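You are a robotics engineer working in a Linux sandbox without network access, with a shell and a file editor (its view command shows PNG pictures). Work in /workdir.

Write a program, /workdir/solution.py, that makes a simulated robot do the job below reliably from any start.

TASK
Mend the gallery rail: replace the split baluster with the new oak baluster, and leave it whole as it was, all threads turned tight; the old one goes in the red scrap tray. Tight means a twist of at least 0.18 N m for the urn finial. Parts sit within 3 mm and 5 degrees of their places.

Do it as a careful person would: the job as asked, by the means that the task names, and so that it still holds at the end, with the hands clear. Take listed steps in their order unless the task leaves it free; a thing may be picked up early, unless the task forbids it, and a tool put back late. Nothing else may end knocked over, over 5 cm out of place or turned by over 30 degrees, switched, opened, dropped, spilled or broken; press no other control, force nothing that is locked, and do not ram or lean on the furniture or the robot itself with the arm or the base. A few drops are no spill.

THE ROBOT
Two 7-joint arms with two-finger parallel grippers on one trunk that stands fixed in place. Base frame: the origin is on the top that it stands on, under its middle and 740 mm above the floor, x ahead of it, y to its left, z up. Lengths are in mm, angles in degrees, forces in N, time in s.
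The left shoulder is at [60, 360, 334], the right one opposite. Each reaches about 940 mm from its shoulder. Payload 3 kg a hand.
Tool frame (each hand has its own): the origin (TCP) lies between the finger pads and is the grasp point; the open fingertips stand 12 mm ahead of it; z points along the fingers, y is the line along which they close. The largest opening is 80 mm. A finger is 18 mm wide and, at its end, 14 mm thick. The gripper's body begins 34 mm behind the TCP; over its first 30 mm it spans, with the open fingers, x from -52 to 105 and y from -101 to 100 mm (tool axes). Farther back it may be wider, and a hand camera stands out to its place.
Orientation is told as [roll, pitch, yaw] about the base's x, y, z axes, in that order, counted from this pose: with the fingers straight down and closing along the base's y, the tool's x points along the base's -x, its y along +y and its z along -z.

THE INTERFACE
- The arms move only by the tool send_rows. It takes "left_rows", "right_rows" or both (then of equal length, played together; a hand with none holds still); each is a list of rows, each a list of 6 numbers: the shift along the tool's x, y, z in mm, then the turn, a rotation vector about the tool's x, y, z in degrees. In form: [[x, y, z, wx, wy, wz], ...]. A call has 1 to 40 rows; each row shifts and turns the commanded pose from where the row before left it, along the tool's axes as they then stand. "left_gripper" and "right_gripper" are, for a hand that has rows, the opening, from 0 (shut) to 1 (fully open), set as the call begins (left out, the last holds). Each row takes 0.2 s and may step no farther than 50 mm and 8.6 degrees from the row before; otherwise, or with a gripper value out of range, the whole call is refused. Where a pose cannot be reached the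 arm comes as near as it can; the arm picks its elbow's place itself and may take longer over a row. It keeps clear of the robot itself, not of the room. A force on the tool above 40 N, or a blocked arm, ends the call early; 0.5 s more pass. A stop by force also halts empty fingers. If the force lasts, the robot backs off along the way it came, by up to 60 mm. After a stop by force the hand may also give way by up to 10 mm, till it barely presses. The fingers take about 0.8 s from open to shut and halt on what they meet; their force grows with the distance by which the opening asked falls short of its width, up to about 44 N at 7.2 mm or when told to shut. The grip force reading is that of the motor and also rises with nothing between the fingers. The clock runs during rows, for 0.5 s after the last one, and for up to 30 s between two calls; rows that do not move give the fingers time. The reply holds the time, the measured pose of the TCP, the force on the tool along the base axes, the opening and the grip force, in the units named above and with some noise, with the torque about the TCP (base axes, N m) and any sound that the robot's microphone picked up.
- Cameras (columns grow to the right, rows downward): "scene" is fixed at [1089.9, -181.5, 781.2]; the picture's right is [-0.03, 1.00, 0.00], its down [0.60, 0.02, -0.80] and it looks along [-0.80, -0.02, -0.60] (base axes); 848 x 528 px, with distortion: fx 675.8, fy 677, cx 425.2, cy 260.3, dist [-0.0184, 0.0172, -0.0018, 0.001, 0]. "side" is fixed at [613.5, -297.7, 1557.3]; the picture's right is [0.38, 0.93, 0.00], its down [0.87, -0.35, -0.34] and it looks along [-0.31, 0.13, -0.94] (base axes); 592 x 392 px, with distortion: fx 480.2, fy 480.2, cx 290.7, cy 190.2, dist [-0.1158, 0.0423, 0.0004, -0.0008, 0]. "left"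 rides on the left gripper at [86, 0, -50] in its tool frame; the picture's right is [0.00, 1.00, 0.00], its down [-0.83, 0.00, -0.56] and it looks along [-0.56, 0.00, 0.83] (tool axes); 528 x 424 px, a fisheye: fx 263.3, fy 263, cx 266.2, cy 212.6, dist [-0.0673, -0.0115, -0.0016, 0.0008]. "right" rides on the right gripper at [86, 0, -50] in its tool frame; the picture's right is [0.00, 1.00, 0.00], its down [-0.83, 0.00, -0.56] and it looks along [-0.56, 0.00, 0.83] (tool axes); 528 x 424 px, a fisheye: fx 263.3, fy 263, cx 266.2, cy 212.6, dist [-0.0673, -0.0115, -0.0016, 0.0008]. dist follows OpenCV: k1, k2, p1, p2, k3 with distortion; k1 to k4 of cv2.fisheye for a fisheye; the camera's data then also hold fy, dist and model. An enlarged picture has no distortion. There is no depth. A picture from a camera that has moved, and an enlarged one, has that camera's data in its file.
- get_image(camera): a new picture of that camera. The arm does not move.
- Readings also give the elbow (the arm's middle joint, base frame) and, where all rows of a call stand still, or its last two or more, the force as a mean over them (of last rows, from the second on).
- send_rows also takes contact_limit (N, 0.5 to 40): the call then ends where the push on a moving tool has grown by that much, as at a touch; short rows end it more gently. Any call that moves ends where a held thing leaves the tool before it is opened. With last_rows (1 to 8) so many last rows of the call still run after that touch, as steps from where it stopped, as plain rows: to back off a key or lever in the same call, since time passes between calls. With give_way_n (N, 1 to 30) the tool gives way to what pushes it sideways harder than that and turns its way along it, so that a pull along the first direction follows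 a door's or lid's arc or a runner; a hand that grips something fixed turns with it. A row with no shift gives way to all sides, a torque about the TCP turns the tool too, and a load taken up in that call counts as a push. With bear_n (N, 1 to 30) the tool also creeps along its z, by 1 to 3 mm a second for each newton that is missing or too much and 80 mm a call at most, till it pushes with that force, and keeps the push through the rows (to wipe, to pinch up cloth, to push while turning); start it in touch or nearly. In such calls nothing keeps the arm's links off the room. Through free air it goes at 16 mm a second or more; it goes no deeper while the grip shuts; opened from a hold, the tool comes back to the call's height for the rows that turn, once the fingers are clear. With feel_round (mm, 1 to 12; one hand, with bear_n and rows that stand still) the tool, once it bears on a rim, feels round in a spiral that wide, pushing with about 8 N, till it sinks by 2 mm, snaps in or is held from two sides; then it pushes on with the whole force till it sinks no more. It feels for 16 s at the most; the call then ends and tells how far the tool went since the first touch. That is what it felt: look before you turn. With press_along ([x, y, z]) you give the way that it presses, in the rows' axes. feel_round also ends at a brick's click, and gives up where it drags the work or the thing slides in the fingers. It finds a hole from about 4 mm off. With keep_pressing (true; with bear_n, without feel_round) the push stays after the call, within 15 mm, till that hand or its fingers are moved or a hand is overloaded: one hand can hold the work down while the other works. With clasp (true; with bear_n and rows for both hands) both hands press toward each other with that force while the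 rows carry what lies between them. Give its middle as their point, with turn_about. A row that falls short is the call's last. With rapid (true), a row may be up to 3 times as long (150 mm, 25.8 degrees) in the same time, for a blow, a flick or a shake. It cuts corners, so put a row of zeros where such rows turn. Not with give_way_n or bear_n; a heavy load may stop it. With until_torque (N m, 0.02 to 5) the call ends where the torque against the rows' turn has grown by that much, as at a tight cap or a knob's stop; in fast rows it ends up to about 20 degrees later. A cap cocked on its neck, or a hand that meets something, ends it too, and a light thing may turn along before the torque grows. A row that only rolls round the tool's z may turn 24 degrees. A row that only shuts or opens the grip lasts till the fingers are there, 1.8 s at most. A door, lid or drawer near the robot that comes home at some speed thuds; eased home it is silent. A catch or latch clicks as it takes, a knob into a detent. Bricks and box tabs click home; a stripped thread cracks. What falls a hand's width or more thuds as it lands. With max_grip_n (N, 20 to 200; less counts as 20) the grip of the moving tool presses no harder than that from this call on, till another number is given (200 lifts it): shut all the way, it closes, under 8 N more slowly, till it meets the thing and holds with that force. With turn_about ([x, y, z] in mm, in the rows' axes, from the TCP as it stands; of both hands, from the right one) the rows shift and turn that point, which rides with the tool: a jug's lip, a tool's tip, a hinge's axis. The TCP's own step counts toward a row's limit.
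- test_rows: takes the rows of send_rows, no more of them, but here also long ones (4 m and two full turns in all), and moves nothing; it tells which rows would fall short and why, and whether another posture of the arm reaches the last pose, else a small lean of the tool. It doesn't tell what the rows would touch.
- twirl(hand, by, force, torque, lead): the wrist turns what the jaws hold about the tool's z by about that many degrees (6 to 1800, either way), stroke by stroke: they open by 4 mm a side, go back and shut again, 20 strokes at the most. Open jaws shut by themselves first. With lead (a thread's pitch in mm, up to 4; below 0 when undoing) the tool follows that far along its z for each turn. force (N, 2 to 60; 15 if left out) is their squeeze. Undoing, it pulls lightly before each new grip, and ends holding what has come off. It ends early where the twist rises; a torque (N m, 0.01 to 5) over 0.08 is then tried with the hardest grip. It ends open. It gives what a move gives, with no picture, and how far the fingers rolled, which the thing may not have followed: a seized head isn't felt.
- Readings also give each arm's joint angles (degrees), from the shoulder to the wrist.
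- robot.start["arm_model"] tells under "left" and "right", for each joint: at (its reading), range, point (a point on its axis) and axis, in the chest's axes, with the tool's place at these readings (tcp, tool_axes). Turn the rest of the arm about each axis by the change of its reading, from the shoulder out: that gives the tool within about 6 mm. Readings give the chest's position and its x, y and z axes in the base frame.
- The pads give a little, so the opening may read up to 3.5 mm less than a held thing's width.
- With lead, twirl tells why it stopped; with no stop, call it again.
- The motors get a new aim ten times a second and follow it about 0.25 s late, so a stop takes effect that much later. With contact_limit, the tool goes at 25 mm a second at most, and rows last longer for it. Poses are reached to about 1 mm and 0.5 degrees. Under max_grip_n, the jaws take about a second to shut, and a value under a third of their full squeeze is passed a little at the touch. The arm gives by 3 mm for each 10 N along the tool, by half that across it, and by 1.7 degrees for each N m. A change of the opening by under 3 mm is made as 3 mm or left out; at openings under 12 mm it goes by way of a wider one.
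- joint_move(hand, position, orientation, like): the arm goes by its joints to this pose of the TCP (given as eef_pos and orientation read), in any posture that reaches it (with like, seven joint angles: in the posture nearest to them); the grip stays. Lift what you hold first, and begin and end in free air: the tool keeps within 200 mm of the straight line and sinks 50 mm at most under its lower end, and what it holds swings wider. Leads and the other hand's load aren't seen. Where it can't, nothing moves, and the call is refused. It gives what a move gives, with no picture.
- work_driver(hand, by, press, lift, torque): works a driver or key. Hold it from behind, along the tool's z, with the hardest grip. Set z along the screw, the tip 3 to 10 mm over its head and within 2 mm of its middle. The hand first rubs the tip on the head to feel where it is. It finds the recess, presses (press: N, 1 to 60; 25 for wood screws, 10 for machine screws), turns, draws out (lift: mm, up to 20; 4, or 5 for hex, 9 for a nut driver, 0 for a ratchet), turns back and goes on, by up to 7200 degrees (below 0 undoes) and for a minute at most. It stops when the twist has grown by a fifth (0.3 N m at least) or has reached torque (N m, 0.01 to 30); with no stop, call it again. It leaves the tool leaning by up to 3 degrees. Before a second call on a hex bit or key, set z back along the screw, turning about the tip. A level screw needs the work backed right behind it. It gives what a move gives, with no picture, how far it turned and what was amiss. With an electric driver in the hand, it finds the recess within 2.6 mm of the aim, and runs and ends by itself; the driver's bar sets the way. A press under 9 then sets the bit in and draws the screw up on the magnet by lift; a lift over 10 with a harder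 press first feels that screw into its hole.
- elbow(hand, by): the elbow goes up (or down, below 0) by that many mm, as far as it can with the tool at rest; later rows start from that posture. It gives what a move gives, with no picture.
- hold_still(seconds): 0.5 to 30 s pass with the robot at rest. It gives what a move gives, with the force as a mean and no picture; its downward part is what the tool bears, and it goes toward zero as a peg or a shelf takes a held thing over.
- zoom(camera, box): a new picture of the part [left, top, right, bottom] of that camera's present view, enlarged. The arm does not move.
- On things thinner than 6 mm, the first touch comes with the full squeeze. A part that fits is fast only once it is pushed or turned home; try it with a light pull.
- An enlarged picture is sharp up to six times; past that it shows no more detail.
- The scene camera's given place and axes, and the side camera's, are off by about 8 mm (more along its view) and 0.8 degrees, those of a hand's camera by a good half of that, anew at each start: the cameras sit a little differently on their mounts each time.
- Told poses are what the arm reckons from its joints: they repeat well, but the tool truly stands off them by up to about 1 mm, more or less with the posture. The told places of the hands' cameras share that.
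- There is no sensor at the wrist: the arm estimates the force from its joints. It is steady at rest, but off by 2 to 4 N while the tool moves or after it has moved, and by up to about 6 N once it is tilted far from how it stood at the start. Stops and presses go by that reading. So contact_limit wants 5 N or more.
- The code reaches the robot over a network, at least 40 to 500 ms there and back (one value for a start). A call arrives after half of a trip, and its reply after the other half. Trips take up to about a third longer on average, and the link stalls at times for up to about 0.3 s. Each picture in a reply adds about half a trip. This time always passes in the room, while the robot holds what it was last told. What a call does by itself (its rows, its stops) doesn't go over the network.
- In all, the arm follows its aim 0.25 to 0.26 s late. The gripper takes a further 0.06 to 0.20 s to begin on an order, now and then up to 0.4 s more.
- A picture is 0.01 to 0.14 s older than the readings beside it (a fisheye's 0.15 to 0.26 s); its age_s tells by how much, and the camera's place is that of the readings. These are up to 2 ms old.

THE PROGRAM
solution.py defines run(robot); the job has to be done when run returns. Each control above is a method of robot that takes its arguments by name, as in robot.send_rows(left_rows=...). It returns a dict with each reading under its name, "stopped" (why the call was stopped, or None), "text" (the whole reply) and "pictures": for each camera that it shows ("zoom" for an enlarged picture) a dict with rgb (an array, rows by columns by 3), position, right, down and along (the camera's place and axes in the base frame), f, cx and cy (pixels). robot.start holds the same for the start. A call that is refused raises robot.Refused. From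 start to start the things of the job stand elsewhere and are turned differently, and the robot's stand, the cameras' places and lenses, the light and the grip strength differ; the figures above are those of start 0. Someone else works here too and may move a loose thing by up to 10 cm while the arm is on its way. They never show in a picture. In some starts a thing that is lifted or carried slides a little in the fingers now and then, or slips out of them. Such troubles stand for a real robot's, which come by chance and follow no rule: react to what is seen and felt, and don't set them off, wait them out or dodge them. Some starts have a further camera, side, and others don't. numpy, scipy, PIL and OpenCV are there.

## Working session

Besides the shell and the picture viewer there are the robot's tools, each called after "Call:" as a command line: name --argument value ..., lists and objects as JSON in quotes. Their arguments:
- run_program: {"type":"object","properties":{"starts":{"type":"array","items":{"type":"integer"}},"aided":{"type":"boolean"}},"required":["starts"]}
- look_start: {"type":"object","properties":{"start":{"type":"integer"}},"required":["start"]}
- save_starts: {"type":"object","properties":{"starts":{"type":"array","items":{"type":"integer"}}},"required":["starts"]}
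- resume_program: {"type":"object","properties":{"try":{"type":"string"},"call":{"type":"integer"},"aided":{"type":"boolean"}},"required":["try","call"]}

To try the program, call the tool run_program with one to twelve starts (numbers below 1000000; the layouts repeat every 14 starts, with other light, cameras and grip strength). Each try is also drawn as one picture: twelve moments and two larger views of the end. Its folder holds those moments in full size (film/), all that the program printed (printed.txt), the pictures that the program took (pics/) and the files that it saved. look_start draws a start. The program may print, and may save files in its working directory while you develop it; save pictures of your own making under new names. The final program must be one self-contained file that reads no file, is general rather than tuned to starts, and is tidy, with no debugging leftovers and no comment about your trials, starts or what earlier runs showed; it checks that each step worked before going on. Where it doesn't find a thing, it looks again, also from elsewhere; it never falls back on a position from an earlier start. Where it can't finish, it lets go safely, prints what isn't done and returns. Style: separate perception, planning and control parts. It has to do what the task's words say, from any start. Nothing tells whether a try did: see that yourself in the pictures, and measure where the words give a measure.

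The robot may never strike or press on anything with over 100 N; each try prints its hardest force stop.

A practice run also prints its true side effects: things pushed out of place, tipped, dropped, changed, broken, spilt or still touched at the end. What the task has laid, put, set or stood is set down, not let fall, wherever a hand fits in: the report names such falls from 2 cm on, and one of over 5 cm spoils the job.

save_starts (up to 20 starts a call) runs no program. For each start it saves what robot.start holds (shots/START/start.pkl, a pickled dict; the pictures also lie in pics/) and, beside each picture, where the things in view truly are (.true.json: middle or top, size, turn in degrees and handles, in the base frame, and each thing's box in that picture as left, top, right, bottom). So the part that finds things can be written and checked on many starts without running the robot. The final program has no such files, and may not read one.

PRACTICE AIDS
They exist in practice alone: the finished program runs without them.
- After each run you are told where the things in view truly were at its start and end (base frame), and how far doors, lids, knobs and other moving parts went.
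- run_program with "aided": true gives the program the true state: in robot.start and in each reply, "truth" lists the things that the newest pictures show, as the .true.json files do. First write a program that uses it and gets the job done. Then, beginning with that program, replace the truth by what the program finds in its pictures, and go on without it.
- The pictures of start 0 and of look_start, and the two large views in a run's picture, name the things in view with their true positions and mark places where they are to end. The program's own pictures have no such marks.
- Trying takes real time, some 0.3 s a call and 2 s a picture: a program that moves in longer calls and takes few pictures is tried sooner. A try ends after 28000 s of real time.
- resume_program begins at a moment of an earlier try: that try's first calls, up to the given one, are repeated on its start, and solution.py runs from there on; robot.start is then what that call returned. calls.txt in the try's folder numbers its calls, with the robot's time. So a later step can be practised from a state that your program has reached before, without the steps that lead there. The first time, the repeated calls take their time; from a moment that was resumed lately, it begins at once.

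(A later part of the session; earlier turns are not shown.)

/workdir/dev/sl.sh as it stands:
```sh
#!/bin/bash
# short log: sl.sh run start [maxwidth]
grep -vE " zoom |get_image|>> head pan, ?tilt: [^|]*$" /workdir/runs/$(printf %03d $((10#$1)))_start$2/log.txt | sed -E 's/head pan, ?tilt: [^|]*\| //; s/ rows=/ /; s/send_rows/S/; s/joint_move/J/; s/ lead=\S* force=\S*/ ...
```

Call:
run_program --starts '[28,29,30,31,32,33,34]' --aided true

```text
start 28: the program ran to its end; ended at 1454 s after 789 calls; force stops 0; side effects: none; picture: runs/030_start28/film.png
truly, at the start (base frame, mm): gallery base rail middle [148.0, -87.0, 95.0], turned 29.0 degrees; oak baluster middle [51.0, -143.0, 90.0], turned 29.0 degrees; oak baluster middle [99.0, -115.0, 90.0], turned 29.0 degrees; oak baluster middle [148.0, -87.0, 90.0], turned 29.0 degrees; oak baluster middle [433.0, -61.0, 11.0], turned 53.0 degrees; oak baluster middle [246.0, -32.0, 90.0], turned 29.0 degrees; mortised sub rail middle [148.0, -87.0, 157.0], turned 29.0 degrees; molded top rail middle [148.0, -87.0, 173.0], turned 29.0 degrees; urn finial middle [2.0, -170.0, 209.0], turned 29.0 degrees; urn finial middle [294.0, -5.0, 209.0], turned 29.0 degrees; split baluster middle [197.0, -60.0, 90.0], turned 29.0 degrees; red scrap tray top [417.0, 106.0, 4.0], turned 45.0 degrees; red scrap tray middle [417.0, 106.0, 15.0], turned 45.0 degrees
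truly, at the end (base frame, mm): gallery base rail middle [148.0, -87.0, 95.0], turned 29.0 degrees; oak baluster middle [50.0, -141.0, 90.0], turned 29.0 degrees; oak baluster middle [99.0, -114.0, 90.0], turned 29.0 degrees; oak baluster middle [148.0, -86.0, 90.0], turned 29.0 degrees; oak baluster middle [196.0, -59.0, 90.0], turned 29.0 degrees; oak baluster middle [246.0, -32.0, 90.0], turned 29.0 degrees; mortised sub rail middle [148.0, -86.0, 157.0], turned 29.0 degrees; molded top rail middle [148.0, -86.0, 173.0], turned 29.0 degrees; urn finial middle [1.0, -168.0, 209.0], turned -64.0 degrees; urn finial middle [295.0, -5.0, 209.0], turned 24.0 degrees; split baluster middle [418.0, 106.0, 15.0], turned -135.0 degrees; red scrap tray top [417.0, 106.0, 4.0], turned 45.0 degrees
Step: find the parts
Step: take off the finial
Step: take off the finial
Step: take off the top rail
Step: take off the sub rail
Step: scrap the split baluster
Step: fit the new baluster
Step: fit the sub rail
Step: fit the top rail
Step: fit the finial
Step: fit the finial
Step: check the result
The gallery rail is mended.

start 29: the program ran to its end; ended at 1596 s after 820 calls; force stops 0; side effects: none; picture: runs/030_start29/film.png
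truly, at the start (base frame, mm): gallery base rail middle [148.0, -90.0, 95.0], turned 36.0 degrees; oak baluster middle [57.0, -156.0, 90.0], turned 36.0 degrees; oak baluster middle [103.0, -123.0, 90.0], turned 36.0 degrees; oak baluster middle [148.0, -90.0, 90.0], turned 36.0 degrees; oak baluster middle [400.0, -70.0, 11.0], turned 53.0 degrees; oak baluster middle [239.0, -25.0, 90.0], turned 36.0 degrees; mortised sub rail middle [148.0, -90.0, 157.0], turned 36.0 degrees; molded top rail middle [148.0, -90.0, 173.0], turned 36.0 degrees; urn finial middle [12.0, -189.0, 209.0], turned 36.0 degrees; urn finial middle [284.0, 8.0, 209.0], turned 36.0 degrees; split baluster middle [193.0, -58.0, 90.0], turned 36.0 degrees; red scrap tray top [417.0, 106.0, 4.0], turned 45.0 degrees; red scrap tray middle [417.0, 106.0, 15.0], turned 45.0 degrees
truly, at the end (base frame, mm): gallery base rail middle [149.0, -91.0, 95.0], turned 36.0 degrees; oak baluster middle [58.0, -156.0, 90.0], turned 35.0 degrees; oak baluster middle [104.0, -124.0, 90.0], turned 35.0 degrees; oak baluster middle [149.0, -91.0, 90.0], turned 35.0 degrees; oak baluster middle [195.0, -59.0, 90.0], turned -145.0 degrees; oak baluster middle [241.0, -26.0, 90.0], turned 35.0 degrees; mortised sub rail middle [149.0, -92.0, 157.0], turned 35.0 degrees; molded top rail middle [149.0, -92.0, 173.0], turned 36.0 degrees; urn finial middle [13.0, -189.0, 209.0], turned 69.0 degrees; urn finial middle [286.0, 6.0, 209.0], turned 29.0 degrees; split baluster middle [418.0, 105.0, 15.0], turned -135.0 degrees; red scrap tray top [417.0, 106.0, 4.0], turned 45.0 degrees
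Step: find the parts
Step: take off the finial
Step: take off the finial
Step: take off the top rail
Step: take off the sub rail
Step: scrap the split baluster
Step: fit the new baluster
Step: fit the sub rail
Step: fit the top rail
Step: fit the finial
Step: fit the finial
Step: check the result
The gallery rail is mended.

start 30: the program ran to its end; ended at 1421 s after 784 calls; force stops 0; side effects: none; picture: runs/030_start30/film.png
truly, at the start (base frame, mm): gallery base rail middle [208.0, -79.0, 95.0], turned 109.0 degrees; oak baluster middle [244.0, -185.0, 90.0], turned 109.0 degrees; oak baluster middle [226.0, -132.0, 90.0], turned 109.0 degrees; oak baluster middle [208.0, -79.0, 90.0], turned 109.0 degrees; oak baluster middle [349.0, 163.0, 11.0], turned 98.0 degrees; oak baluster middle [172.0, 27.0, 90.0], turned 109.0 degrees; mortised sub rail middle [208.0, -79.0, 157.0], turned 109.0 degrees; molded top rail middle [208.0, -79.0, 173.0], turned 109.0 degrees; urn finial middle [262.0, -238.0, 209.0], turned 109.0 degrees; urn finial middle [154.0, 80.0, 209.0], turned 109.0 degrees; split baluster middle [190.0, -26.0, 90.0], turned 109.0 degrees; red scrap tray top [220.0, 270.0, 4.0], turned 90.0 degrees
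truly, at the end (base frame, mm): gallery base rail middle [210.0, -78.0, 95.0], turned 109.0 degrees; oak baluster middle [245.0, -184.0, 90.0], turned 109.0 degrees; oak baluster middle [228.0, -131.0, 90.0], turned 109.0 degrees; oak baluster middle [210.0, -78.0, 90.0], turned 109.0 degrees; oak baluster middle [192.0, -25.0, 90.0], turned -72.0 degrees; oak baluster middle [174.0, 28.0, 90.0], turned 109.0 degrees; mortised sub rail middle [210.0, -78.0, 157.0], turned 109.0 degrees; molded top rail middle [210.0, -78.0, 173.0], turned 109.0 degrees; urn finial middle [263.0, -238.0, 209.0], turned -156.0 degrees; urn finial middle [156.0, 81.0, 209.0], turned 138.0 degrees; split baluster middle [220.0, 270.0, 15.0], turned -90.0 degrees; red scrap tray top [220.0, 270.0, 4.0], turned 90.0 degrees
truly, parts that move: air press platen slides from 0 (shut) to 100 (open) mm: 0 at the start, 0 to 0 on the way, 0 at the end
Step: find the parts
Step: take off the finial
Step: take off the finial
Step: take off the top rail
Step: take off the sub rail
Step: scrap the split baluster
Step: fit the new baluster
Step: fit the sub rail
Step: fit the top rail
Step: fit the finial
Step: fit the finial
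Step: check the result
The gallery rail is mended.

start 31: the program ran to its end; ended at 2069 s after 1268 calls; force stops 0; side effects: none; picture: runs/030_start31/film.png
truly, at the start (base frame, mm): gallery base rail middle [169.0, -109.0, 95.0], turned 91.0 degrees; oak baluster middle [171.0, -221.0, 90.0], turned 91.0 degrees; oak baluster middle [170.0, -165.0, 90.0], turned 91.0 degrees; oak baluster middle [169.0, -109.0, 90.0], turned 91.0 degrees; oak baluster middle [295.0, 123.0, 11.0], turned 108.0 degrees; oak baluster middle [167.0, 3.0, 90.0], turned 91.0 degrees; mortised sub rail middle [169.0, -109.0, 157.0], turned 91.0 degrees; molded top rail middle [169.0, -109.0, 173.0], turned 91.0 degrees; urn finial middle [172.0, -277.0, 209.0], turned 91.0 degrees; urn finial middle [166.0, 59.0, 209.0], turned 91.0 degrees; split baluster middle [168.0, -53.0, 90.0], turned 91.0 degrees; red scrap tray top [220.0, 270.0, 4.0], turned 90.0 degrees
truly, at the end (base frame, mm): gallery base rail middle [169.0, -109.0, 95.0], turned 91.0 degrees; oak baluster middle [172.0, -221.0, 90.0], turned 91.0 degrees; oak baluster middle [171.0, -165.0, 90.0], turned 91.0 degrees; oak baluster middle [170.0, -109.0, 90.0], turned 91.0 degrees; oak baluster middle [168.0, -53.0, 90.0], turned -89.0 degrees; oak baluster middle [167.0, 3.0, 90.0], turned 91.0 degrees; mortised sub rail middle [169.0, -109.0, 157.0], turned 91.0 degrees; molded top rail middle [170.0, -108.0, 173.0], turned 91.0 degrees; urn finial middle [173.0, -277.0, 209.0], turned 71.0 degrees; urn finial middle [166.0, 59.0, 209.0], turned 95.0 degrees; split baluster middle [222.0, 270.0, 15.0], turned -90.0 degrees; red scrap tray top [220.0, 270.0, 4.0], turned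 90.0 degrees
Step: find the parts
Step: take off the finial
Step: take off the finial
Step: take off the top rail
Step: take off the sub rail
Step: scrap the split baluster
Step: fit the new baluster
Setback: the new baluster is not where it was
Step: find the new baluster
Step: fit the new baluster
Setback: the new baluster needed a stopover
Step: fit the new baluster
Step: fit the sub rail
Step: fit the top rail
Step: fit the finial
Step: fit the finial
Step: check the result
The gallery rail is mended.

start 32: the program ran to its end; ended at 2324 s after 1096 calls; force stops 0; side effects: none; picture: runs/030_start32/film.png
truly, at the start (base frame, mm): gallery base rail middle [143.0, -78.0, 95.0], turned 59.0 degrees; oak baluster middle [84.0, -174.0, 90.0], turned 59.0 degrees; oak baluster middle [113.0, -126.0, 90.0], turned 59.0 degrees; oak baluster middle [143.0, -78.0, 90.0], turned 59.0 degrees; oak baluster middle [381.0, -102.0, 11.0], turned 34.0 degrees; oak baluster middle [201.0, 17.0, 90.0], turned 59.0 degrees; mortised sub rail middle [143.0, -78.0, 157.0], turned 59.0 degrees; molded top rail middle [143.0, -78.0, 173.0], turned 59.0 degrees; urn finial middle [55.0, -222.0, 209.0], turned 59.0 degrees; urn finial middle [230.0, 65.0, 209.0], turned 59.0 degrees; split baluster middle [172.0, -31.0, 90.0], turned 59.0 degrees; red scrap tray top [417.0, 106.0, 4.0], turned 45.0 degrees
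truly, at the end (base frame, mm): gallery base rail middle [146.0, -79.0, 95.0], turned 58.0 degrees; oak baluster middle [88.0, -174.0, 90.0], turned 58.0 degrees; oak baluster middle [117.0, -126.0, 90.0], turned 58.0 degrees; oak baluster middle [147.0, -79.0, 90.0], turned 58.0 degrees; oak baluster middle [176.0, -31.0, 90.0], turned 148.0 degrees; oak baluster middle [206.0, 16.0, 90.0], turned 58.0 degrees; mortised sub rail middle [146.0, -79.0, 157.0], turned 58.0 degrees; molded top rail middle [146.0, -78.0, 173.0], turned 58.0 degrees; urn finial middle [58.0, -221.0, 209.0], turned 55.0 degrees; urn finial middle [235.0, 64.0, 209.0], turned 49.0 degrees; split baluster middle [418.0, 106.0, 15.0], turned -135.0 degrees; red scrap tray top [417.0, 106.0, 4.0], turned 45.0 degrees
truly, parts that move: air compressor safety valve ring slides from 0 (shut) to 8 (open) mm: -0 at the start, -0 to -0 on the way, -0 at the end
Step: find the parts
Step: take off the finial
Step: take off the finial
Step: take off the top rail
Setback: the top rail did not come to rest where it should
Step: put the top rail aside
Step: take off the sub rail
Step: scrap the split baluster
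Step: fit the new baluster
Setback: the right hand was stopped: stopped in row 14 (right hand): the held thing left the tool; the commanded pose is now the measured one
Step: find the new baluster
Step: fit the new baluster
Setback: the new baluster is not where it was
Step: find the new baluster
Step: fit the new baluster
Step: fit the sub rail
Step: fit the top rail
Step: fit the finial
Step: fit the finial
Step: check the result
The gallery rail is mended.

start 33: the program ran to its end; ended at 1347 s after 821 calls; force stops 0; side effects: none; picture: runs/030_start33/film.png
truly, at the start (base frame, mm): gallery base rail middle [136.0, -48.0, 95.0], turned 54.0 degrees; oak baluster middle [70.0, -139.0, 90.0], turned 54.0 degrees; oak baluster middle [103.0, -93.0, 90.0], turned 54.0 degrees; oak baluster middle [136.0, -48.0, 90.0], turned 54.0 degrees; oak baluster middle [383.0, -30.0, 11.0], turned 15.0 degrees; oak baluster middle [201.0, 43.0, 90.0], turned 54.0 degrees; mortised sub rail middle [136.0, -48.0, 157.0], turned 54.0 degrees; molded top rail middle [136.0, -48.0, 173.0], turned 54.0 degrees; urn finial middle [38.0, -184.0, 209.0], turned 54.0 degrees; urn finial middle [234.0, 89.0, 209.0], turned 54.0 degrees; split baluster middle [168.0, -2.0, 90.0], turned 54.0 degrees; red scrap tray top [417.0, 177.0, 4.0], turned 45.0 degrees; red scrap tray middle [417.0, 177.0, 15.0], turned 45.0 degrees
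truly, at the end (base frame, mm): gallery base rail middle [136.0, -45.0, 95.0], turned 54.0 degrees; oak baluster middle [70.0, -136.0, 90.0], turned 54.0 degrees; oak baluster middle [103.0, -91.0, 90.0], turned 54.0 degrees; oak baluster middle [136.0, -45.0, 90.0], turned 54.0 degrees; oak baluster middle [168.0, 0.0, 90.0], turned -126.0 degrees; oak baluster middle [201.0, 45.0, 90.0], turned 54.0 degrees; mortised sub rail middle [136.0, -45.0, 157.0], turned 54.0 degrees; molded top rail middle [136.0, -46.0, 173.0], turned 54.0 degrees; urn finial middle [37.0, -182.0, 209.0], turned -28.0 degrees; urn finial middle [234.0, 91.0, 209.0], turned 52.0 degrees; split baluster middle [418.0, 175.0, 15.0], turned -136.0 degrees; red scrap tray top [417.0, 177.0, 4.0], turned 45.0 degrees
Step: find the parts
Step: take off the finial
Step: take off the finial
Step: take off the top rail
Step: take off the sub rail
Step: scrap the split baluster
Step: fit the new baluster
Step: fit the sub rail
Step: fit the top rail
Step: fit the finial
Step: fit the finial
Step: check the result
The gallery rail is mended.

start 34: the program ran to its end; ended at 1631 s after 813 calls; force stops 0; side effects: none; picture: runs/030_start34/film.png
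truly, at the start (base frame, mm): gallery base rail middle [154.0, -28.0, 95.0], turned 35.0 degrees; oak baluster middle [63.0, -92.0, 90.0], turned 35.0 degrees; oak baluster middle [108.0, -60.0, 90.0], turned 35.0 degrees; oak baluster middle [154.0, -28.0, 90.0], turned 35.0 degrees; oak baluster middle [418.0, 15.0, 11.0], turned 53.0 degrees; oak baluster middle [246.0, 37.0, 90.0], turned 35.0 degrees; mortised sub rail middle [154.0, -28.0, 157.0], turned 35.0 degrees; molded top rail middle [154.0, -28.0, 173.0], turned 35.0 degrees; urn finial middle [17.0, -125.0, 209.0], turned 35.0 degrees; urn finial middle [291.0, 69.0, 209.0], turned 35.0 degrees; split baluster middle [200.0, 5.0, 90.0], turned 35.0 degrees; red scrap tray top [417.0, 177.0, 4.0], turned 45.0 degrees
truly, at the end (base frame, mm): gallery base rail middle [155.0, -26.0, 95.0], turned 35.0 degrees; oak baluster middle [63.0, -90.0, 90.0], turned 35.0 degrees; oak baluster middle [109.0, -58.0, 90.0], turned 35.0 degrees; oak baluster middle [155.0, -26.0, 90.0], turned 35.0 degrees; oak baluster middle [201.0, 6.0, 90.0], turned -145.0 degrees; oak baluster middle [247.0, 38.0, 90.0], turned 35.0 degrees; mortised sub rail middle [155.0, -27.0, 157.0], turned 35.0 degrees; molded top rail middle [156.0, -26.0, 173.0], turned 35.0 degrees; urn finial middle [17.0, -122.0, 209.0], turned -33.0 degrees; urn finial middle [293.0, 70.0, 209.0], turned 34.0 degrees; split baluster middle [418.0, 176.0, 15.0], turned -135.0 degrees; red scrap tray top [417.0, 177.0, 4.0], turned 45.0 degrees
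truly, parts that move: air compressor safety valve ring slides from 0 (shut) to 8 (open) mm: -0 at the start, -0 to -0 on the way, -0 at the end
Step: find the parts
Step: take off the finial
Step: take off the finial
Step: take off the top rail
Step: take off the sub rail
Step: scrap the split baluster
Step: fit the new baluster
Step: fit the sub rail
Step: fit the top rail
Step: fit the finial
Step: fit the finial
Step: check the result
The gallery rail is mended.
```

```bash
cd /workdir; dev/sl.sh 30 32 190 > /tmp/l; n=$(grep -n "did not come to rest" /tmp/l | head -1 | cut -d: -f1); sed -n "$((n-14)),$((n+22))p" /tmp/l; echo ....; n=$(grep -n "held thing left" /tmp/l | head -1 | cut -d: -f1); sed -n "$((n-8)),$((n+5))p" /tmp/l; echo ...; grep -n -B7 -A1 "TROUBLE the new baluster is not where" /tmp/l; grep -h "TRUTH" runs/030_start32/log.txt | grep -o "oakbalus\[[^]]*,[0-9]\{1,2\}\]/[^ ]*" | grep -v ",90\]" | tail
```

```text
#347 571s J r p=[160.4,98.1,273.3] o=[13.5,11.6,51.9] F=[-0.8,-0.1,-2.8] M=[-0.03,-0.12,0.02] w=51.0/26.5 q=[45,-7,26,134,23,60,8] dq=1
#348 572s J r p=[250.7,210.2,95.8] o=[0,11.8,30] F=[0.2,0.5,-0.6] M=[0,-0.08,0.01] w=51.0/25.5 q=[68,32,2,108,8,49,34] dq=1
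#349 572s S r 1:[0,0,0,0,0,0] p=[250.3,210.1,96] o=[0,11.8,30.1] F=[0.2,0.5,-0.6] M=[0,-0.09,0] w=51.0/25.9
 TRUTH moldedto[250,210,89]/30/0
 fit75 sight d=[-0. -0.31 0.24 0.1 0.01 -0.11] at=[251.08 209.77 80.11] yaw=30.04 m=0.88 n=157
 fit76 sight d=[ 0.05 0.07 -0.23 -0.01 -0.15 -0.04] at=[251.07 209.86 80.34] yaw=30.07 m=0.88 n=305
 HELD top rail change [-0.38 -0.35 0.12 0.07 -0.14 -0.05] vs nominal [-0.48 -0.57 0.06 0.08 -0.11 0.04] at [251.07 209.86 80.34]
#354 575s S r 2:[-6.7,0.6,34.5,-0.1,0.2,0] p=[248.8,209.9,60.6] o=[0.2,12.3,30.1] F=[0.5,0.2,-3.3] M=[-0.07,-0.04,-0.06] w=51.0/26.2
#355 576s S r 8:[-7.8,-0.1,36.2,0,0,0] cl=9 p=[248.9,210.1,23.7] o=[0.2,12.3,30.1] F=[0.1,-0.6,-0.9] M=[0.02,-0.24,-0.04] w=51.0/25.8
#356 577s S r 6:[-2.5,-0,11.7,0,0,0] cl=6 p=[249.1,210.2,20.5] o=[0.2,12.1,30.1] F=[-0.5,0.8,-1.1] M=[-0.16,-0.12,0.02] w=51.0/25.9
 >> stopped in row 4 (right hand): touch
#357 578s S r 1:[0,0,0,0,0,0] p=[249.1,210.3,20.7] o=[0.2,12.2,30.1] F=[-0.8,0.7,-1.2] M=[-0.16,-0.1,0.02] w=51.0/25.7
#358 578s S r 9:[-1.9,-0,8.6,0,0,0] cl=7 p=[249,210.4,20.6] o=[0.2,12.2,30.1] F=[-0.2,1.2,-1.2] M=[-0.18,-0.03,-0.01] w=51.0/25.5
 >> stopped in row 3 (right hand): touch
 TROUBLE the top rail did not come to rest where it should
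### 578s cpu=112 Setback: the top rail did not come to rest where it should
#359 580s S r 16:[15.6,-0.1,-73.4,0.1,-0.1,0.1] cl=15 p=[249,209.6,95.7] o=[0.1,12.3,30.1] F=[-0.1,-1.1,-2.2] M=[0.06,-0.18,-0.11] w=51.0/25.9
=== SAVED 359 put-the-top-rail-aside
### 580s cpu=112 Step: put the top rail aside
#360 600s J r p=[289.8,260.5,96.1] o=[0.2,12.1,25] F=[-1.1,-1.5,-3] M=[0.14,-0.17,-0.08] w=51.0/26.2 q=[66,41,2,92,8,56,38] dq=0
#361 601s S r 1:[0,0,0,0,0,0] p=[289.3,260.4,95.9] o=[0.2,12.1,25] F=[-1,-1,-2.2] M=[0.13,-0.19,-0.09] w=51.0/25.7
 TRUTH moldedto[289,260,84]/25/0
 fit77 sight d=[-1.16 0.22 5.47 -0.05 -0.19 -0.03] at=[290.38 260.45 74.84] yaw=24.95 m=0.91 n=168
 fit78 sight d=[ 0.1 0.12 -0.45 -0.03 -0.18 0. ] at=[290.37 260.58 75.3 ] yaw=24.94 m=0.89 n=309
 HELD top rail change [-1.51 0.22 4.73 -0.07 -0.36 -0.02] vs nominal [-1.99 -0.35 4.78 0.01 -0.48 0.02] at [290.37 260.58 75.3 ]
#366 604s S r 2:[-5.9,-0.3,29.6,0.1,0.4,-0] p=[288.7,259.7,65.4] o=[0.2,12.7,25.1] F=[-0.1,-0.3,-1.8] M=[-0.07,-0.09,0.02] w=51.0/26.0
#367 605s S r 8:[-8,-0,36.1,0,0,0] cl=9 p=[289.2,259.8,29.2] o=[0.1,12.7,25.1] F=[-0.2,-0.1,0.3] M=[0,-0.24,0.02] w=51.0/25.9
#368 606s S r 6:[-2.6,-0,11.7,0,0,0] cl=6 p=[289.2,260.4,20.6] o=[0.1,12.6,25.1] F=[-0.5,-0.5,-2.3] M=[-0.02,-0.33,-0.01] w=51.0/26.1
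 >> stopped in row 6 (right hand): touch
#369 607s S r 1:[0,0,0,0,0,0] gripper=0.925 p=[288.7,259.3,20.4] o=[0.1,12.5,25.1] F=[-0.5,0.1,0.1] M=[-0.13,-0.25,-0.02] w=73.8/0.1
#370 607s S r 10:[0,0,-45,0,0,0] cl=15 p=[298,263.7,64.4] o=[0.1,12.5,25.1] F=[-0.9,-0.3,0.1] M=[0.01,-0.29,-0.04] w=73.8/0.1
#371 607s S r 1:[0,0,0,0,0,0] p=[297.9,263.7,64.1] o=[0.1,12.6,25.1] F=[-0.8,-0.2,0] M=[0.01,-0.3,-0.02] w=73.8/0.0
 TRUTH moldedto[289,260,9]/25/0
 fit79 confirm d=[ 0.6 0.14 0.03 0. -0.04 0.03] at=[290.49 260.38 0.03] yaw=25.03 m=0.78 n=211
=== SAVED 372 take-off-the-sub-rail
### 608s cpu=121 Step: take off the sub rail
 PLAN sub rail right scores -0.7 6.2 to [290. 260. 25.] yaw 25 cpu 5
....
 fit100 sight d=[-1.2 -0.28 -0.02 -0. -0.02 0.08] at=[341.28 -42.9 10.92] yaw=-72.15 m=0.75 n=257
 fit101 sight d=[ 0.42 0.39 -0.07 -0. -0.09 -0.06] at=[341.89 -43. 10.74] yaw=-60.34 m=0.74 n=506
#478 706s S r 2:[0.8,0.2,45.6,-0,-0.2,0] p=[426.7,-170.1,54.2] o=[0,35.1,-56] F=[-1,-0.4,0.1] M=[-0.06,-0.24,-0.04] w=30.9/0.0
#479 706s S r 1:[0,0,0,0,0,0] p=[426.7,-170.3,54.5] o=[0,35.1,-56] F=[-1.1,-0.4,-0.1] M=[-0.06,-0.24,-0.03] w=30.9/0.0
 fit102 confirm d=[-0.57 -0.27 -0.02 -0. -0.03 0.03] at=[341.31 -42.7 10.7 ] yaw=-60.04 m=0.74 n=338
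#481 708s S r 9:[0,0,45,0,0,0] cl=9 p=[412.8,-148.8,17.4] o=[-0.1,35.1,-56] F=[0.2,-0.7,0.5] M=[0.04,-0.15,0] w=30.9/0.0
#482 708s S r 2:[0,0,0,0,0,0] max_grip_n=200 gripper=0.0 p=[412.6,-149,17.5] o=[0,35.1,-56] F=[0.1,-0.5,0.6] M=[0.02,-0.14,-0.02] w=21.4/26.0
#483 709s S r 16:[45.8,-0,-65.6,0,0,0] cl=15 p=[412.6,-148.3,87.1] o=[0,35,-56] F=[-1.1,0.8,-0.5] M=[-0.04,-0.19,-0.17] w=0.0/21.0
 >> stopped in row 14 (right hand): the held thing left the tool
 TROUBLE the right hand was stopped: stopped in row 14 (right hand): the held thing left the tool
### 709s cpu=140 Setback: the right hand was stopped: stopped in row 14 (right hand): the held thing left the tool
#484 710s S r 1:[0,0,0,0,0,0] gripper=0.3875 p=[412.4,-148.5,87.3] o=[0,35.1,-56] F=[-0.9,0.8,-0.8] M=[-0.01,-0.17,-0.16] w=30.9/0.0
#485 710s S r 3:[5.4,0,-9,-0.1,-0.1,0.1] cl=15 p=[412.9,-149.1,97.9] o=[-0.1,35.1,-56] F=[-2.3,-0.1,-2.5] M=[0.06,-0.24,-0.21] w=30.9/0.0
=== SAVED 485 find-the-new-baluster
...
610-#528 741s S r 1:[0,0,0,0,0,0] p=[465.3,-187.6,91.2] o=[0.2,34.9,-56.7] F=[-1.2,-0.5,0.6] M=[-0.1,-0.27,-0.26] w=30.9/0.1
611- fit113 sight d=[-0.71 0.12 -0.01 -0. -0.01 0.12] at=[367.43 -36.66 10.93] yaw=-77.49 m=0.73 n=257
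612- fit114 sight d=[ 0.38 0.35 -0.06 0. -0.08 -0.09] at=[368.03 -36.72 10.77] yaw=-60.96 m=0.74 n=498
613-#531 743s S r 2:[0.4,0.6,45.1,0,-0,0.1] p=[451.3,-165.5,54.8] o=[-0.3,35.1,-57.5] F=[1,-0.6,-0.8] M=[-0.04,-0.11,-0.09] w=30.9/0.1
614-#532 743s S r 1:[0,0,0,0,0,0] p=[451.1,-165.6,54.8] o=[-0.3,35,-57.4] F=[0.9,-0.4,-0.7] M=[-0.04,-0.08,-0.11] w=30.9/0.1
615- TRUTH oakbalus[414,-31,11]/-44/90
616- fit115 confirm d=[ 0.56 -1.3 0. -0. 0. -0.11] at=[367.36 -37.83 10.77] yaw=-61.15 m=0.03 n=337
617: TROUBLE the new baluster is not where it was
618-### 744s cpu=147 Setback: the new baluster is not where it was
oakbalus[381,-102,11]/34/90
oakbalus[406,-97,11]/-152/90
oakbalus[414,-31,11]/-44/90
oakbalus[414,-31,91]/26/90
oakbalus[173,-30,93]/148/0
```

Call:
run_program --starts '[35,36,37,38,39,40,41]' --aided true

```text
start 35: the program ran to its end; ended at 1438 s after 907 calls; force stops 0; side effects: none; picture: runs/031_start35/film.png
truly, at the start (base frame, mm): gallery base rail middle [258.0, 57.0, 95.0], turned 47.0 degrees; oak baluster middle [182.0, -25.0, 90.0], turned 47.0 degrees; oak baluster middle [220.0, 16.0, 90.0], turned 47.0 degrees; oak baluster middle [258.0, 57.0, 90.0], turned 47.0 degrees; oak baluster middle [451.0, 34.0, 11.0], turned 58.0 degrees; oak baluster middle [335.0, 139.0, 90.0], turned 47.0 degrees; mortised sub rail middle [258.0, 57.0, 157.0], turned 47.0 degrees; molded top rail middle [258.0, 57.0, 173.0], turned 47.0 degrees; urn finial middle [144.0, -66.0, 209.0], turned 47.0 degrees; urn finial middle [373.0, 180.0, 209.0], turned 47.0 degrees; split baluster middle [297.0, 98.0, 90.0], turned 47.0 degrees; red scrap tray top [559.0, 247.0, 4.0], turned 45.0 degrees
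truly, at the end (base frame, mm): gallery base rail middle [258.0, 57.0, 95.0], turned 47.0 degrees; oak baluster middle [182.0, -25.0, 90.0], turned 47.0 degrees; oak baluster middle [220.0, 16.0, 90.0], turned 47.0 degrees; oak baluster middle [258.0, 57.0, 90.0], turned 47.0 degrees; oak baluster middle [296.0, 98.0, 90.0], turned -43.0 degrees; oak baluster middle [335.0, 139.0, 90.0], turned 47.0 degrees; mortised sub rail middle [259.0, 57.0, 157.0], turned 47.0 degrees; molded top rail middle [259.0, 57.0, 173.0], turned 47.0 degrees; urn finial middle [143.0, -66.0, 209.0], turned 104.0 degrees; urn finial middle [373.0, 180.0, 209.0], turned 166.0 degrees; split baluster middle [559.0, 248.0, 15.0], turned 45.0 degrees; red scrap tray top [559.0, 247.0, 4.0], turned 45.0 degrees
Step: find the parts
Step: take off the finial
Step: take off the finial
Step: take off the top rail
Step: take off the sub rail
Step: scrap the split baluster
Step: fit the new baluster
Setback: the right arm was stopped: stopped (right hand): the held thing left the tool; the commanded pose is now the measured one
Step: find the new baluster
Step: fit the new baluster
Step: fit the sub rail
Step: fit the top rail
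Step: fit the finial
Setback: the left hand was stopped: stopped in row 9 (left hand): the held thing left the tool; the commanded pose is now the measured one
Step: find the finial
Step: fit the finial
Step: fit the finial
Step: check the result
The gallery rail is mended.

start 36: the program ran to its end; ended at 1448 s after 801 calls; force stops 0; side effects: none; picture: runs/031_start36/film.png
truly, at the start (base frame, mm): gallery base rail middle [265.0, -17.0, 95.0], turned 46.0 degrees; oak baluster middle [188.0, -98.0, 90.0], turned 46.0 degrees; oak baluster middle [227.0, -58.0, 90.0], turned 46.0 degrees; oak baluster middle [265.0, -17.0, 90.0], turned 46.0 degrees; oak baluster middle [517.0, 95.0, 11.0], turned 38.0 degrees; oak baluster middle [342.0, 64.0, 90.0], turned 46.0 degrees; mortised sub rail middle [265.0, -17.0, 157.0], turned 46.0 degrees; molded top rail middle [265.0, -17.0, 173.0], turned 46.0 degrees; urn finial middle [149.0, -139.0, 209.0], turned 46.0 degrees; urn finial middle [381.0, 104.0, 209.0], turned 46.0 degrees; split baluster middle [304.0, 23.0, 90.0], turned 46.0 degrees; red scrap tray top [559.0, 247.0, 4.0], turned 45.0 degrees; red scrap tray middle [559.0, 247.0, 15.0], turned 45.0 degrees
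truly, at the end (base frame, mm): gallery base rail middle [265.0, -17.0, 95.0], turned 46.0 degrees; oak baluster middle [188.0, -98.0, 90.0], turned 46.0 degrees; oak baluster middle [226.0, -58.0, 90.0], turned 46.0 degrees; oak baluster middle [265.0, -17.0, 90.0], turned 46.0 degrees; oak baluster middle [304.0, 23.0, 90.0], turned -134.0 degrees; oak baluster middle [343.0, 63.0, 90.0], turned 46.0 degrees; mortised sub rail middle [265.0, -17.0, 157.0], turned 46.0 degrees; molded top rail middle [265.0, -17.0, 173.0], turned 46.0 degrees; urn finial middle [149.0, -139.0, 209.0], turned 74.0 degrees; urn finial middle [381.0, 104.0, 209.0], turned 75.0 degrees; split baluster middle [558.0, 247.0, 15.0], turned 45.0 degrees; red scrap tray top [559.0, 247.0, 4.0], turned 45.0 degrees
Step: find the parts
Step: take off the finial
Step: take off the finial
Step: take off the top rail
Step: take off the sub rail
Step: scrap the split baluster
Step: fit the new baluster
Step: fit the sub rail
Step: fit the top rail
Step: fit the finial
Step: fit the finial
Step: check the result
The gallery rail is mended.

start 37: the program ran to its end; ended at 2034 s after 1499 calls; force stops 0; side effects: none; picture: runs/031_start37/film.png
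truly, at the start (base frame, mm): gallery base rail middle [121.0, -100.0, 95.0], turned 45.0 degrees; oak baluster middle [42.0, -179.0, 90.0], turned 45.0 degrees; oak baluster middle [81.0, -139.0, 90.0], turned 45.0 degrees; oak baluster middle [121.0, -100.0, 90.0], turned 45.0 degrees; oak baluster middle [383.0, -63.0, 11.0], turned 42.0 degrees; oak baluster middle [200.0, -21.0, 90.0], turned 45.0 degrees; mortised sub rail middle [121.0, -100.0, 157.0], turned 45.0 degrees; molded top rail middle [121.0, -100.0, 173.0], turned 45.0 degrees; urn finial middle [2.0, -219.0, 209.0], turned 45.0 degrees; urn finial middle [240.0, 19.0, 209.0], turned 45.0 degrees; split baluster middle [161.0, -60.0, 90.0], turned 45.0 degrees; red scrap tray top [417.0, 106.0, 4.0], turned 45.0 degrees
truly, at the end (base frame, mm): gallery base rail middle [122.0, -99.0, 95.0], turned 45.0 degrees; oak baluster middle [43.0, -178.0, 90.0], turned 45.0 degrees; oak baluster middle [82.0, -139.0, 90.0], turned 45.0 degrees; oak baluster middle [122.0, -99.0, 90.0], turned 45.0 degrees; oak baluster middle [161.0, -60.0, 90.0], turned -135.0 degrees; oak baluster middle [201.0, -20.0, 90.0], turned 45.0 degrees; mortised sub rail middle [252.0, 266.0, 25.0], turned 50.0 degrees; molded top rail middle [259.0, 260.0, 9.0], turned 50.0 degrees; urn finial middle [259.0, -231.0, 28.0], turned 118.0 degrees; urn finial middle [479.0, 309.0, 28.0], turned 148.0 degrees; split baluster middle [418.0, 106.0, 15.0], turned -135.0 degrees; red scrap tray top [417.0, 106.0, 4.0], turned 45.0 degrees
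Step: find the parts
Step: take off the finial
Step: take off the finial
Step: take off the top rail
Step: take off the sub rail
Step: scrap the split baluster
Step: fit the new baluster
Step: fit the sub rail
Setback: the right hand was stopped: stopped in row 16 (right hand): the held thing left the tool; the commanded pose is now the measured one
Step: find the sub rail
Setback: the sub rail was not found
Step: find the sub rail
Setback: the sub rail was not found
Step: find the sub rail
Setback: the sub rail was not found
Step: find the sub rail
Setback: the sub rail was not found
Step: find the sub rail
Setback: the sub rail was not found
Step: find the sub rail
Setback: the sub rail was not found
Not done: a sub rail is not in its place; a top rail is not in its place; a finial is not in its place; a finial is not in its place; a finial is not tight; a finial is not tight.

start 38: the program ran to its end; ended at 2205 s after 997 calls; force stops 0; side effects: none; picture: runs/031_start38/film.png
truly, at the start (base frame, mm): gallery base rail middle [131.0, -81.0, 95.0], turned 50.0 degrees; oak baluster middle [59.0, -167.0, 90.0], turned 50.0 degrees; oak baluster middle [95.0, -124.0, 90.0], turned 50.0 degrees; oak baluster middle [131.0, -81.0, 90.0], turned 50.0 degrees; oak baluster middle [375.0, -84.0, 11.0], turned 29.0 degrees; oak baluster middle [203.0, 5.0, 90.0], turned 50.0 degrees; mortised sub rail middle [131.0, -81.0, 157.0], turned 50.0 degrees; molded top rail middle [131.0, -81.0, 173.0], turned 50.0 degrees; urn finial middle [24.0, -210.0, 209.0], turned 50.0 degrees; urn finial middle [239.0, 48.0, 209.0], turned 50.0 degrees; split baluster middle [167.0, -38.0, 90.0], turned 50.0 degrees; red scrap tray top [417.0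, 106.0, 4.0], turned 45.0 degrees
truly, at the end (base frame, mm): gallery base rail middle [131.0, -82.0, 95.0], turned 49.0 degrees; oak baluster middle [58.0, -167.0, 90.0], turned 49.0 degrees; oak baluster middle [95.0, -125.0, 90.0], turned 49.0 degrees; oak baluster middle [131.0, -82.0, 90.0], turned 49.0 degrees; oak baluster middle [167.0, -40.0, 90.0], turned -131.0 degrees; oak baluster middle [204.0, 3.0, 90.0], turned 49.0 degrees; mortised sub rail middle [131.0, -82.0, 157.0], turned 49.0 degrees; molded top rail middle [131.0, -83.0, 173.0], turned 49.0 degrees; urn finial middle [22.0, -210.0, 209.0], turned 75.0 degrees; urn finial middle [241.0, 46.0, 209.0], turned 47.0 degrees; split baluster middle [419.0, 105.0, 15.0], turned -135.0 degrees; red scrap tray top [417.0, 106.0, 4.0], turned 45.0 degrees
truly, parts that move: air compressor safety valve ring slides from 0 (shut) to 8 (open) mm: -0 at the start, -0 to -0 on the way, -0 at the end
Step: find the parts
Step: take off the finial
Step: take off the finial
Step: take off the top rail
Step: take off the sub rail
Step: scrap the split baluster
Step: fit the new baluster
Setback: the new baluster is not where it was
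Step: find the new baluster
Step: fit the new baluster
Setback: the new baluster needed a stopover
Step: fit the new baluster
Step: fit the sub rail
Step: fit the top rail
Step: fit the finial
Step: fit the finial
Step: check the result
The gallery rail is mended.

start 39: the program ran to its end; ended at 1643 s after 1047 calls; force stops 0; side effects: none; picture: runs/031_start39/film.png
truly, at the start (base frame, mm): gallery base rail middle [199.0, -58.0, 95.0], turned 84.0 degrees; oak baluster middle [187.0, -170.0, 90.0], turned 84.0 degrees; oak baluster middle [193.0, -114.0, 90.0], turned 84.0 degrees; oak baluster middle [199.0, -58.0, 90.0], turned 84.0 degrees; oak baluster middle [348.0, 144.0, 11.0], turned 100.0 degrees; oak baluster middle [211.0, 53.0, 90.0], turned 84.0 degrees; mortised sub rail middle [199.0, -58.0, 157.0], turned 84.0 degrees; molded top rail middle [199.0, -58.0, 173.0], turned 84.0 degrees; urn finial middle [181.0, -225.0, 209.0], turned 84.0 degrees; urn finial middle [217.0, 109.0, 209.0], turned 84.0 degrees; split baluster middle [205.0, -3.0, 90.0], turned 84.0 degrees; red scrap tray top [220.0, 270.0, 4.0], turned 90.0 degrees
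truly, at the end (base frame, mm): gallery base rail middle [200.0, -59.0, 95.0], turned 84.0 degrees; oak baluster middle [188.0, -171.0, 90.0], turned 84.0 degrees; oak baluster middle [194.0, -115.0, 90.0], turned 84.0 degrees; oak baluster middle [200.0, -59.0, 90.0], turned 84.0 degrees; oak baluster middle [206.0, -3.0, 90.0], turned -96.0 degrees; oak baluster middle [212.0, 52.0, 90.0], turned 84.0 degrees; mortised sub rail middle [200.0, -59.0, 157.0], turned 84.0 degrees; molded top rail middle [200.0, -55.0, 198.0], turned 84.0 degrees; urn finial middle [50.0, -129.0, 28.0], turned 30.0 degrees; urn finial middle [70.0, 170.0, 28.0], turned 91.0 degrees; split baluster middle [220.0, 270.0, 15.0], turned -90.0 degrees; red scrap tray top [220.0, 270.0, 4.0], turned 90.0 degrees
Step: find the parts
Step: take off the finial
Step: take off the finial
Step: take off the top rail
Step: take off the sub rail
Step: scrap the split baluster
Step: fit the new baluster
Step: fit the sub rail
Step: fit the top rail
Setback: the top rail does not go into its place
Step: put the top rail aside
Step: fit the top rail
Setback: the top rail does not go into its place
Step: put the top rail aside
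Setback: the top rail does not go into its place
Step: put the top rail aside
Setback: the top rail does not go into its place
Step: put the top rail aside
Setback: the top rail does not go into its place
Step: put the top rail aside
Setback: the top rail does not go into its place
Step: put the top rail aside
Setback: the top rail does not go into its place
Step: put the top rail aside
Setback: the top rail does not go into its place
Not done: a top rail is not in its place; a finial is not in its place; a finial is not in its place; a finial is not tight; a finial is not tight.

start 40: the program ran to its end; ended at 2848 s after 1700 calls; force stops 0; side effects: gallery finial0 on the floor; picture: runs/031_start40/film.png
truly, at the start (base frame, mm): gallery base rail middle [210.0, 4.0, 95.0], turned 41.0 degrees; oak baluster middle [126.0, -70.0, 90.0], turned 41.0 degrees; oak baluster middle [168.0, -33.0, 90.0], turned 41.0 degrees; oak baluster middle [210.0, 4.0, 90.0], turned 41.0 degrees; oak baluster middle [502.0, 92.0, 11.0], turned 56.0 degrees; oak baluster middle [294.0, 78.0, 90.0], turned 41.0 degrees; mortised sub rail middle [210.0, 4.0, 157.0], turned 41.0 degrees; molded top rail middle [210.0, 4.0, 173.0], turned 41.0 degrees; urn finial middle [84.0, -107.0, 209.0], turned 41.0 degrees; urn finial middle [336.0, 115.0, 209.0], turned 41.0 degrees; split baluster middle [252.0, 41.0, 90.0], turned 41.0 degrees; red scrap tray top [488.0, 247.0, 4.0], turned 45.0 degrees; red scrap tray middle [488.0, 247.0, 15.0], turned 45.0 degrees
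truly, at the end (base frame, mm): gallery base rail middle [211.0, 4.0, 95.0], turned 41.0 degrees; oak baluster middle [127.0, -70.0, 90.0], turned 41.0 degrees; oak baluster middle [169.0, -33.0, 90.0], turned 41.0 degrees; oak baluster middle [211.0, 4.0, 90.0], turned 41.0 degrees; oak baluster middle [253.0, 41.0, 90.0], turned -139.0 degrees; oak baluster middle [295.0, 78.0, 90.0], turned 41.0 degrees; mortised sub rail middle [211.0, 4.0, 157.0], turned 41.0 degrees; molded top rail middle [211.0, 5.0, 173.0], turned 41.0 degrees; urn finial middle [1620.0, 417.0, -722.0], turned -50.0 degrees; urn finial middle [342.0, -71.0, 28.0], turned 92.0 degrees; split baluster middle [488.0, 247.0, 15.0], turned 45.0 degrees; red scrap tray top [488.0, 247.0, 4.0], turned 45.0 degrees
truly, parts that move: air press platen slides from 0 (shut) to 100 (open) mm: 0 at the start, 0 to 0 on the way, 0 at the end
Step: find the parts
Step: take off the finial
Step: take off the finial
Step: take off the top rail
Step: take off the sub rail
Step: scrap the split baluster
Setback: the left arm was stopped: stopped (left hand): the held thing left the tool; the commanded pose is now the measured one
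Step: find the split baluster
Step: scrap the split baluster
Step: fit the new baluster
Step: fit the sub rail
Step: fit the top rail
Step: fit the finial
Setback: the left arm was stopped: stopped (left hand): the held thing left the tool; the commanded pose is now the measured one
Step: find the finial
Setback: the finial was not found
Step: find the finial
Setback: the finial was not found
Step: find the finial
Setback: the finial was not found
Step: find the finial
Setback: the finial was not found
Step: find the finial
Setback: the finial was not found
Step: find the finial
Setback: the finial was not found
Not done: a finial is not in its place; a finial is not in its place; a finial is not tight; a finial is not tight.

start 41: the program ran to its end; ended at 2052 s after 1034 calls; force stops 0; side effects: none; picture: runs/031_start41/film.png
truly, at the start (base frame, mm): gallery base rail middle [151.0, -89.0, 95.0], turned 43.0 degrees; oak baluster middle [69.0, -165.0, 90.0], turned 43.0 degrees; oak baluster middle [110.0, -127.0, 90.0], turned 43.0 degrees; oak baluster middle [151.0, -89.0, 90.0], turned 43.0 degrees; oak baluster middle [372.0, -55.0, 11.0], turned 83.0 degrees; oak baluster middle [232.0, -12.0, 90.0], turned 43.0 degrees; mortised sub rail middle [151.0, -89.0, 157.0], turned 43.0 degrees; molded top rail middle [151.0, -89.0, 173.0], turned 43.0 degrees; urn finial middle [28.0, -204.0, 209.0], turned 43.0 degrees; urn finial middle [273.0, 26.0, 209.0], turned 43.0 degrees; split baluster middle [191.0, -50.0, 90.0], turned 43.0 degrees; red scrap tray top [417.0, 106.0, 4.0], turned 45.0 degrees; red scrap tray middle [417.0, 106.0, 15.0], turned 45.0 degrees
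truly, at the end (base frame, mm): gallery base rail middle [143.0, -80.0, 95.0], turned 39.0 degrees; oak baluster middle [56.0, -151.0, 90.0], turned 39.0 degrees; oak baluster middle [99.0, -116.0, 90.0], turned 39.0 degrees; oak baluster middle [143.0, -80.0, 90.0], turned 39.0 degrees; oak baluster middle [186.0, -44.0, 90.0], turned -141.0 degrees; oak baluster middle [229.0, -9.0, 90.0], turned 39.0 degrees; mortised sub rail middle [142.0, -80.0, 157.0], turned 39.0 degrees; molded top rail middle [142.0, -80.0, 173.0], turned 39.0 degrees; urn finial middle [13.0, -187.0, 209.0], turned 110.0 degrees; urn finial middle [272.0, 27.0, 209.0], turned 99.0 degrees; split baluster middle [417.0, 106.0, 15.0], turned -135.0 degrees; red scrap tray top [417.0, 106.0, 4.0], turned 45.0 degrees
Step: find the parts
Step: take off the finial
Step: take off the finial
Step: take off the top rail
Step: take off the sub rail
Step: scrap the split baluster
Step: fit the new baluster
Step: fit the sub rail
Step: fit the top rail
Step: fit the finial
Setback: the left hand was stopped: the grip shut on nothing
Step: find the finial
Step: tighten the finial
Setback: the gallery base is not where it was
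Step: find the gallery base
Step: tighten the finial
Step: fit the finial
Step: check the result
The gallery rail is mended.
```

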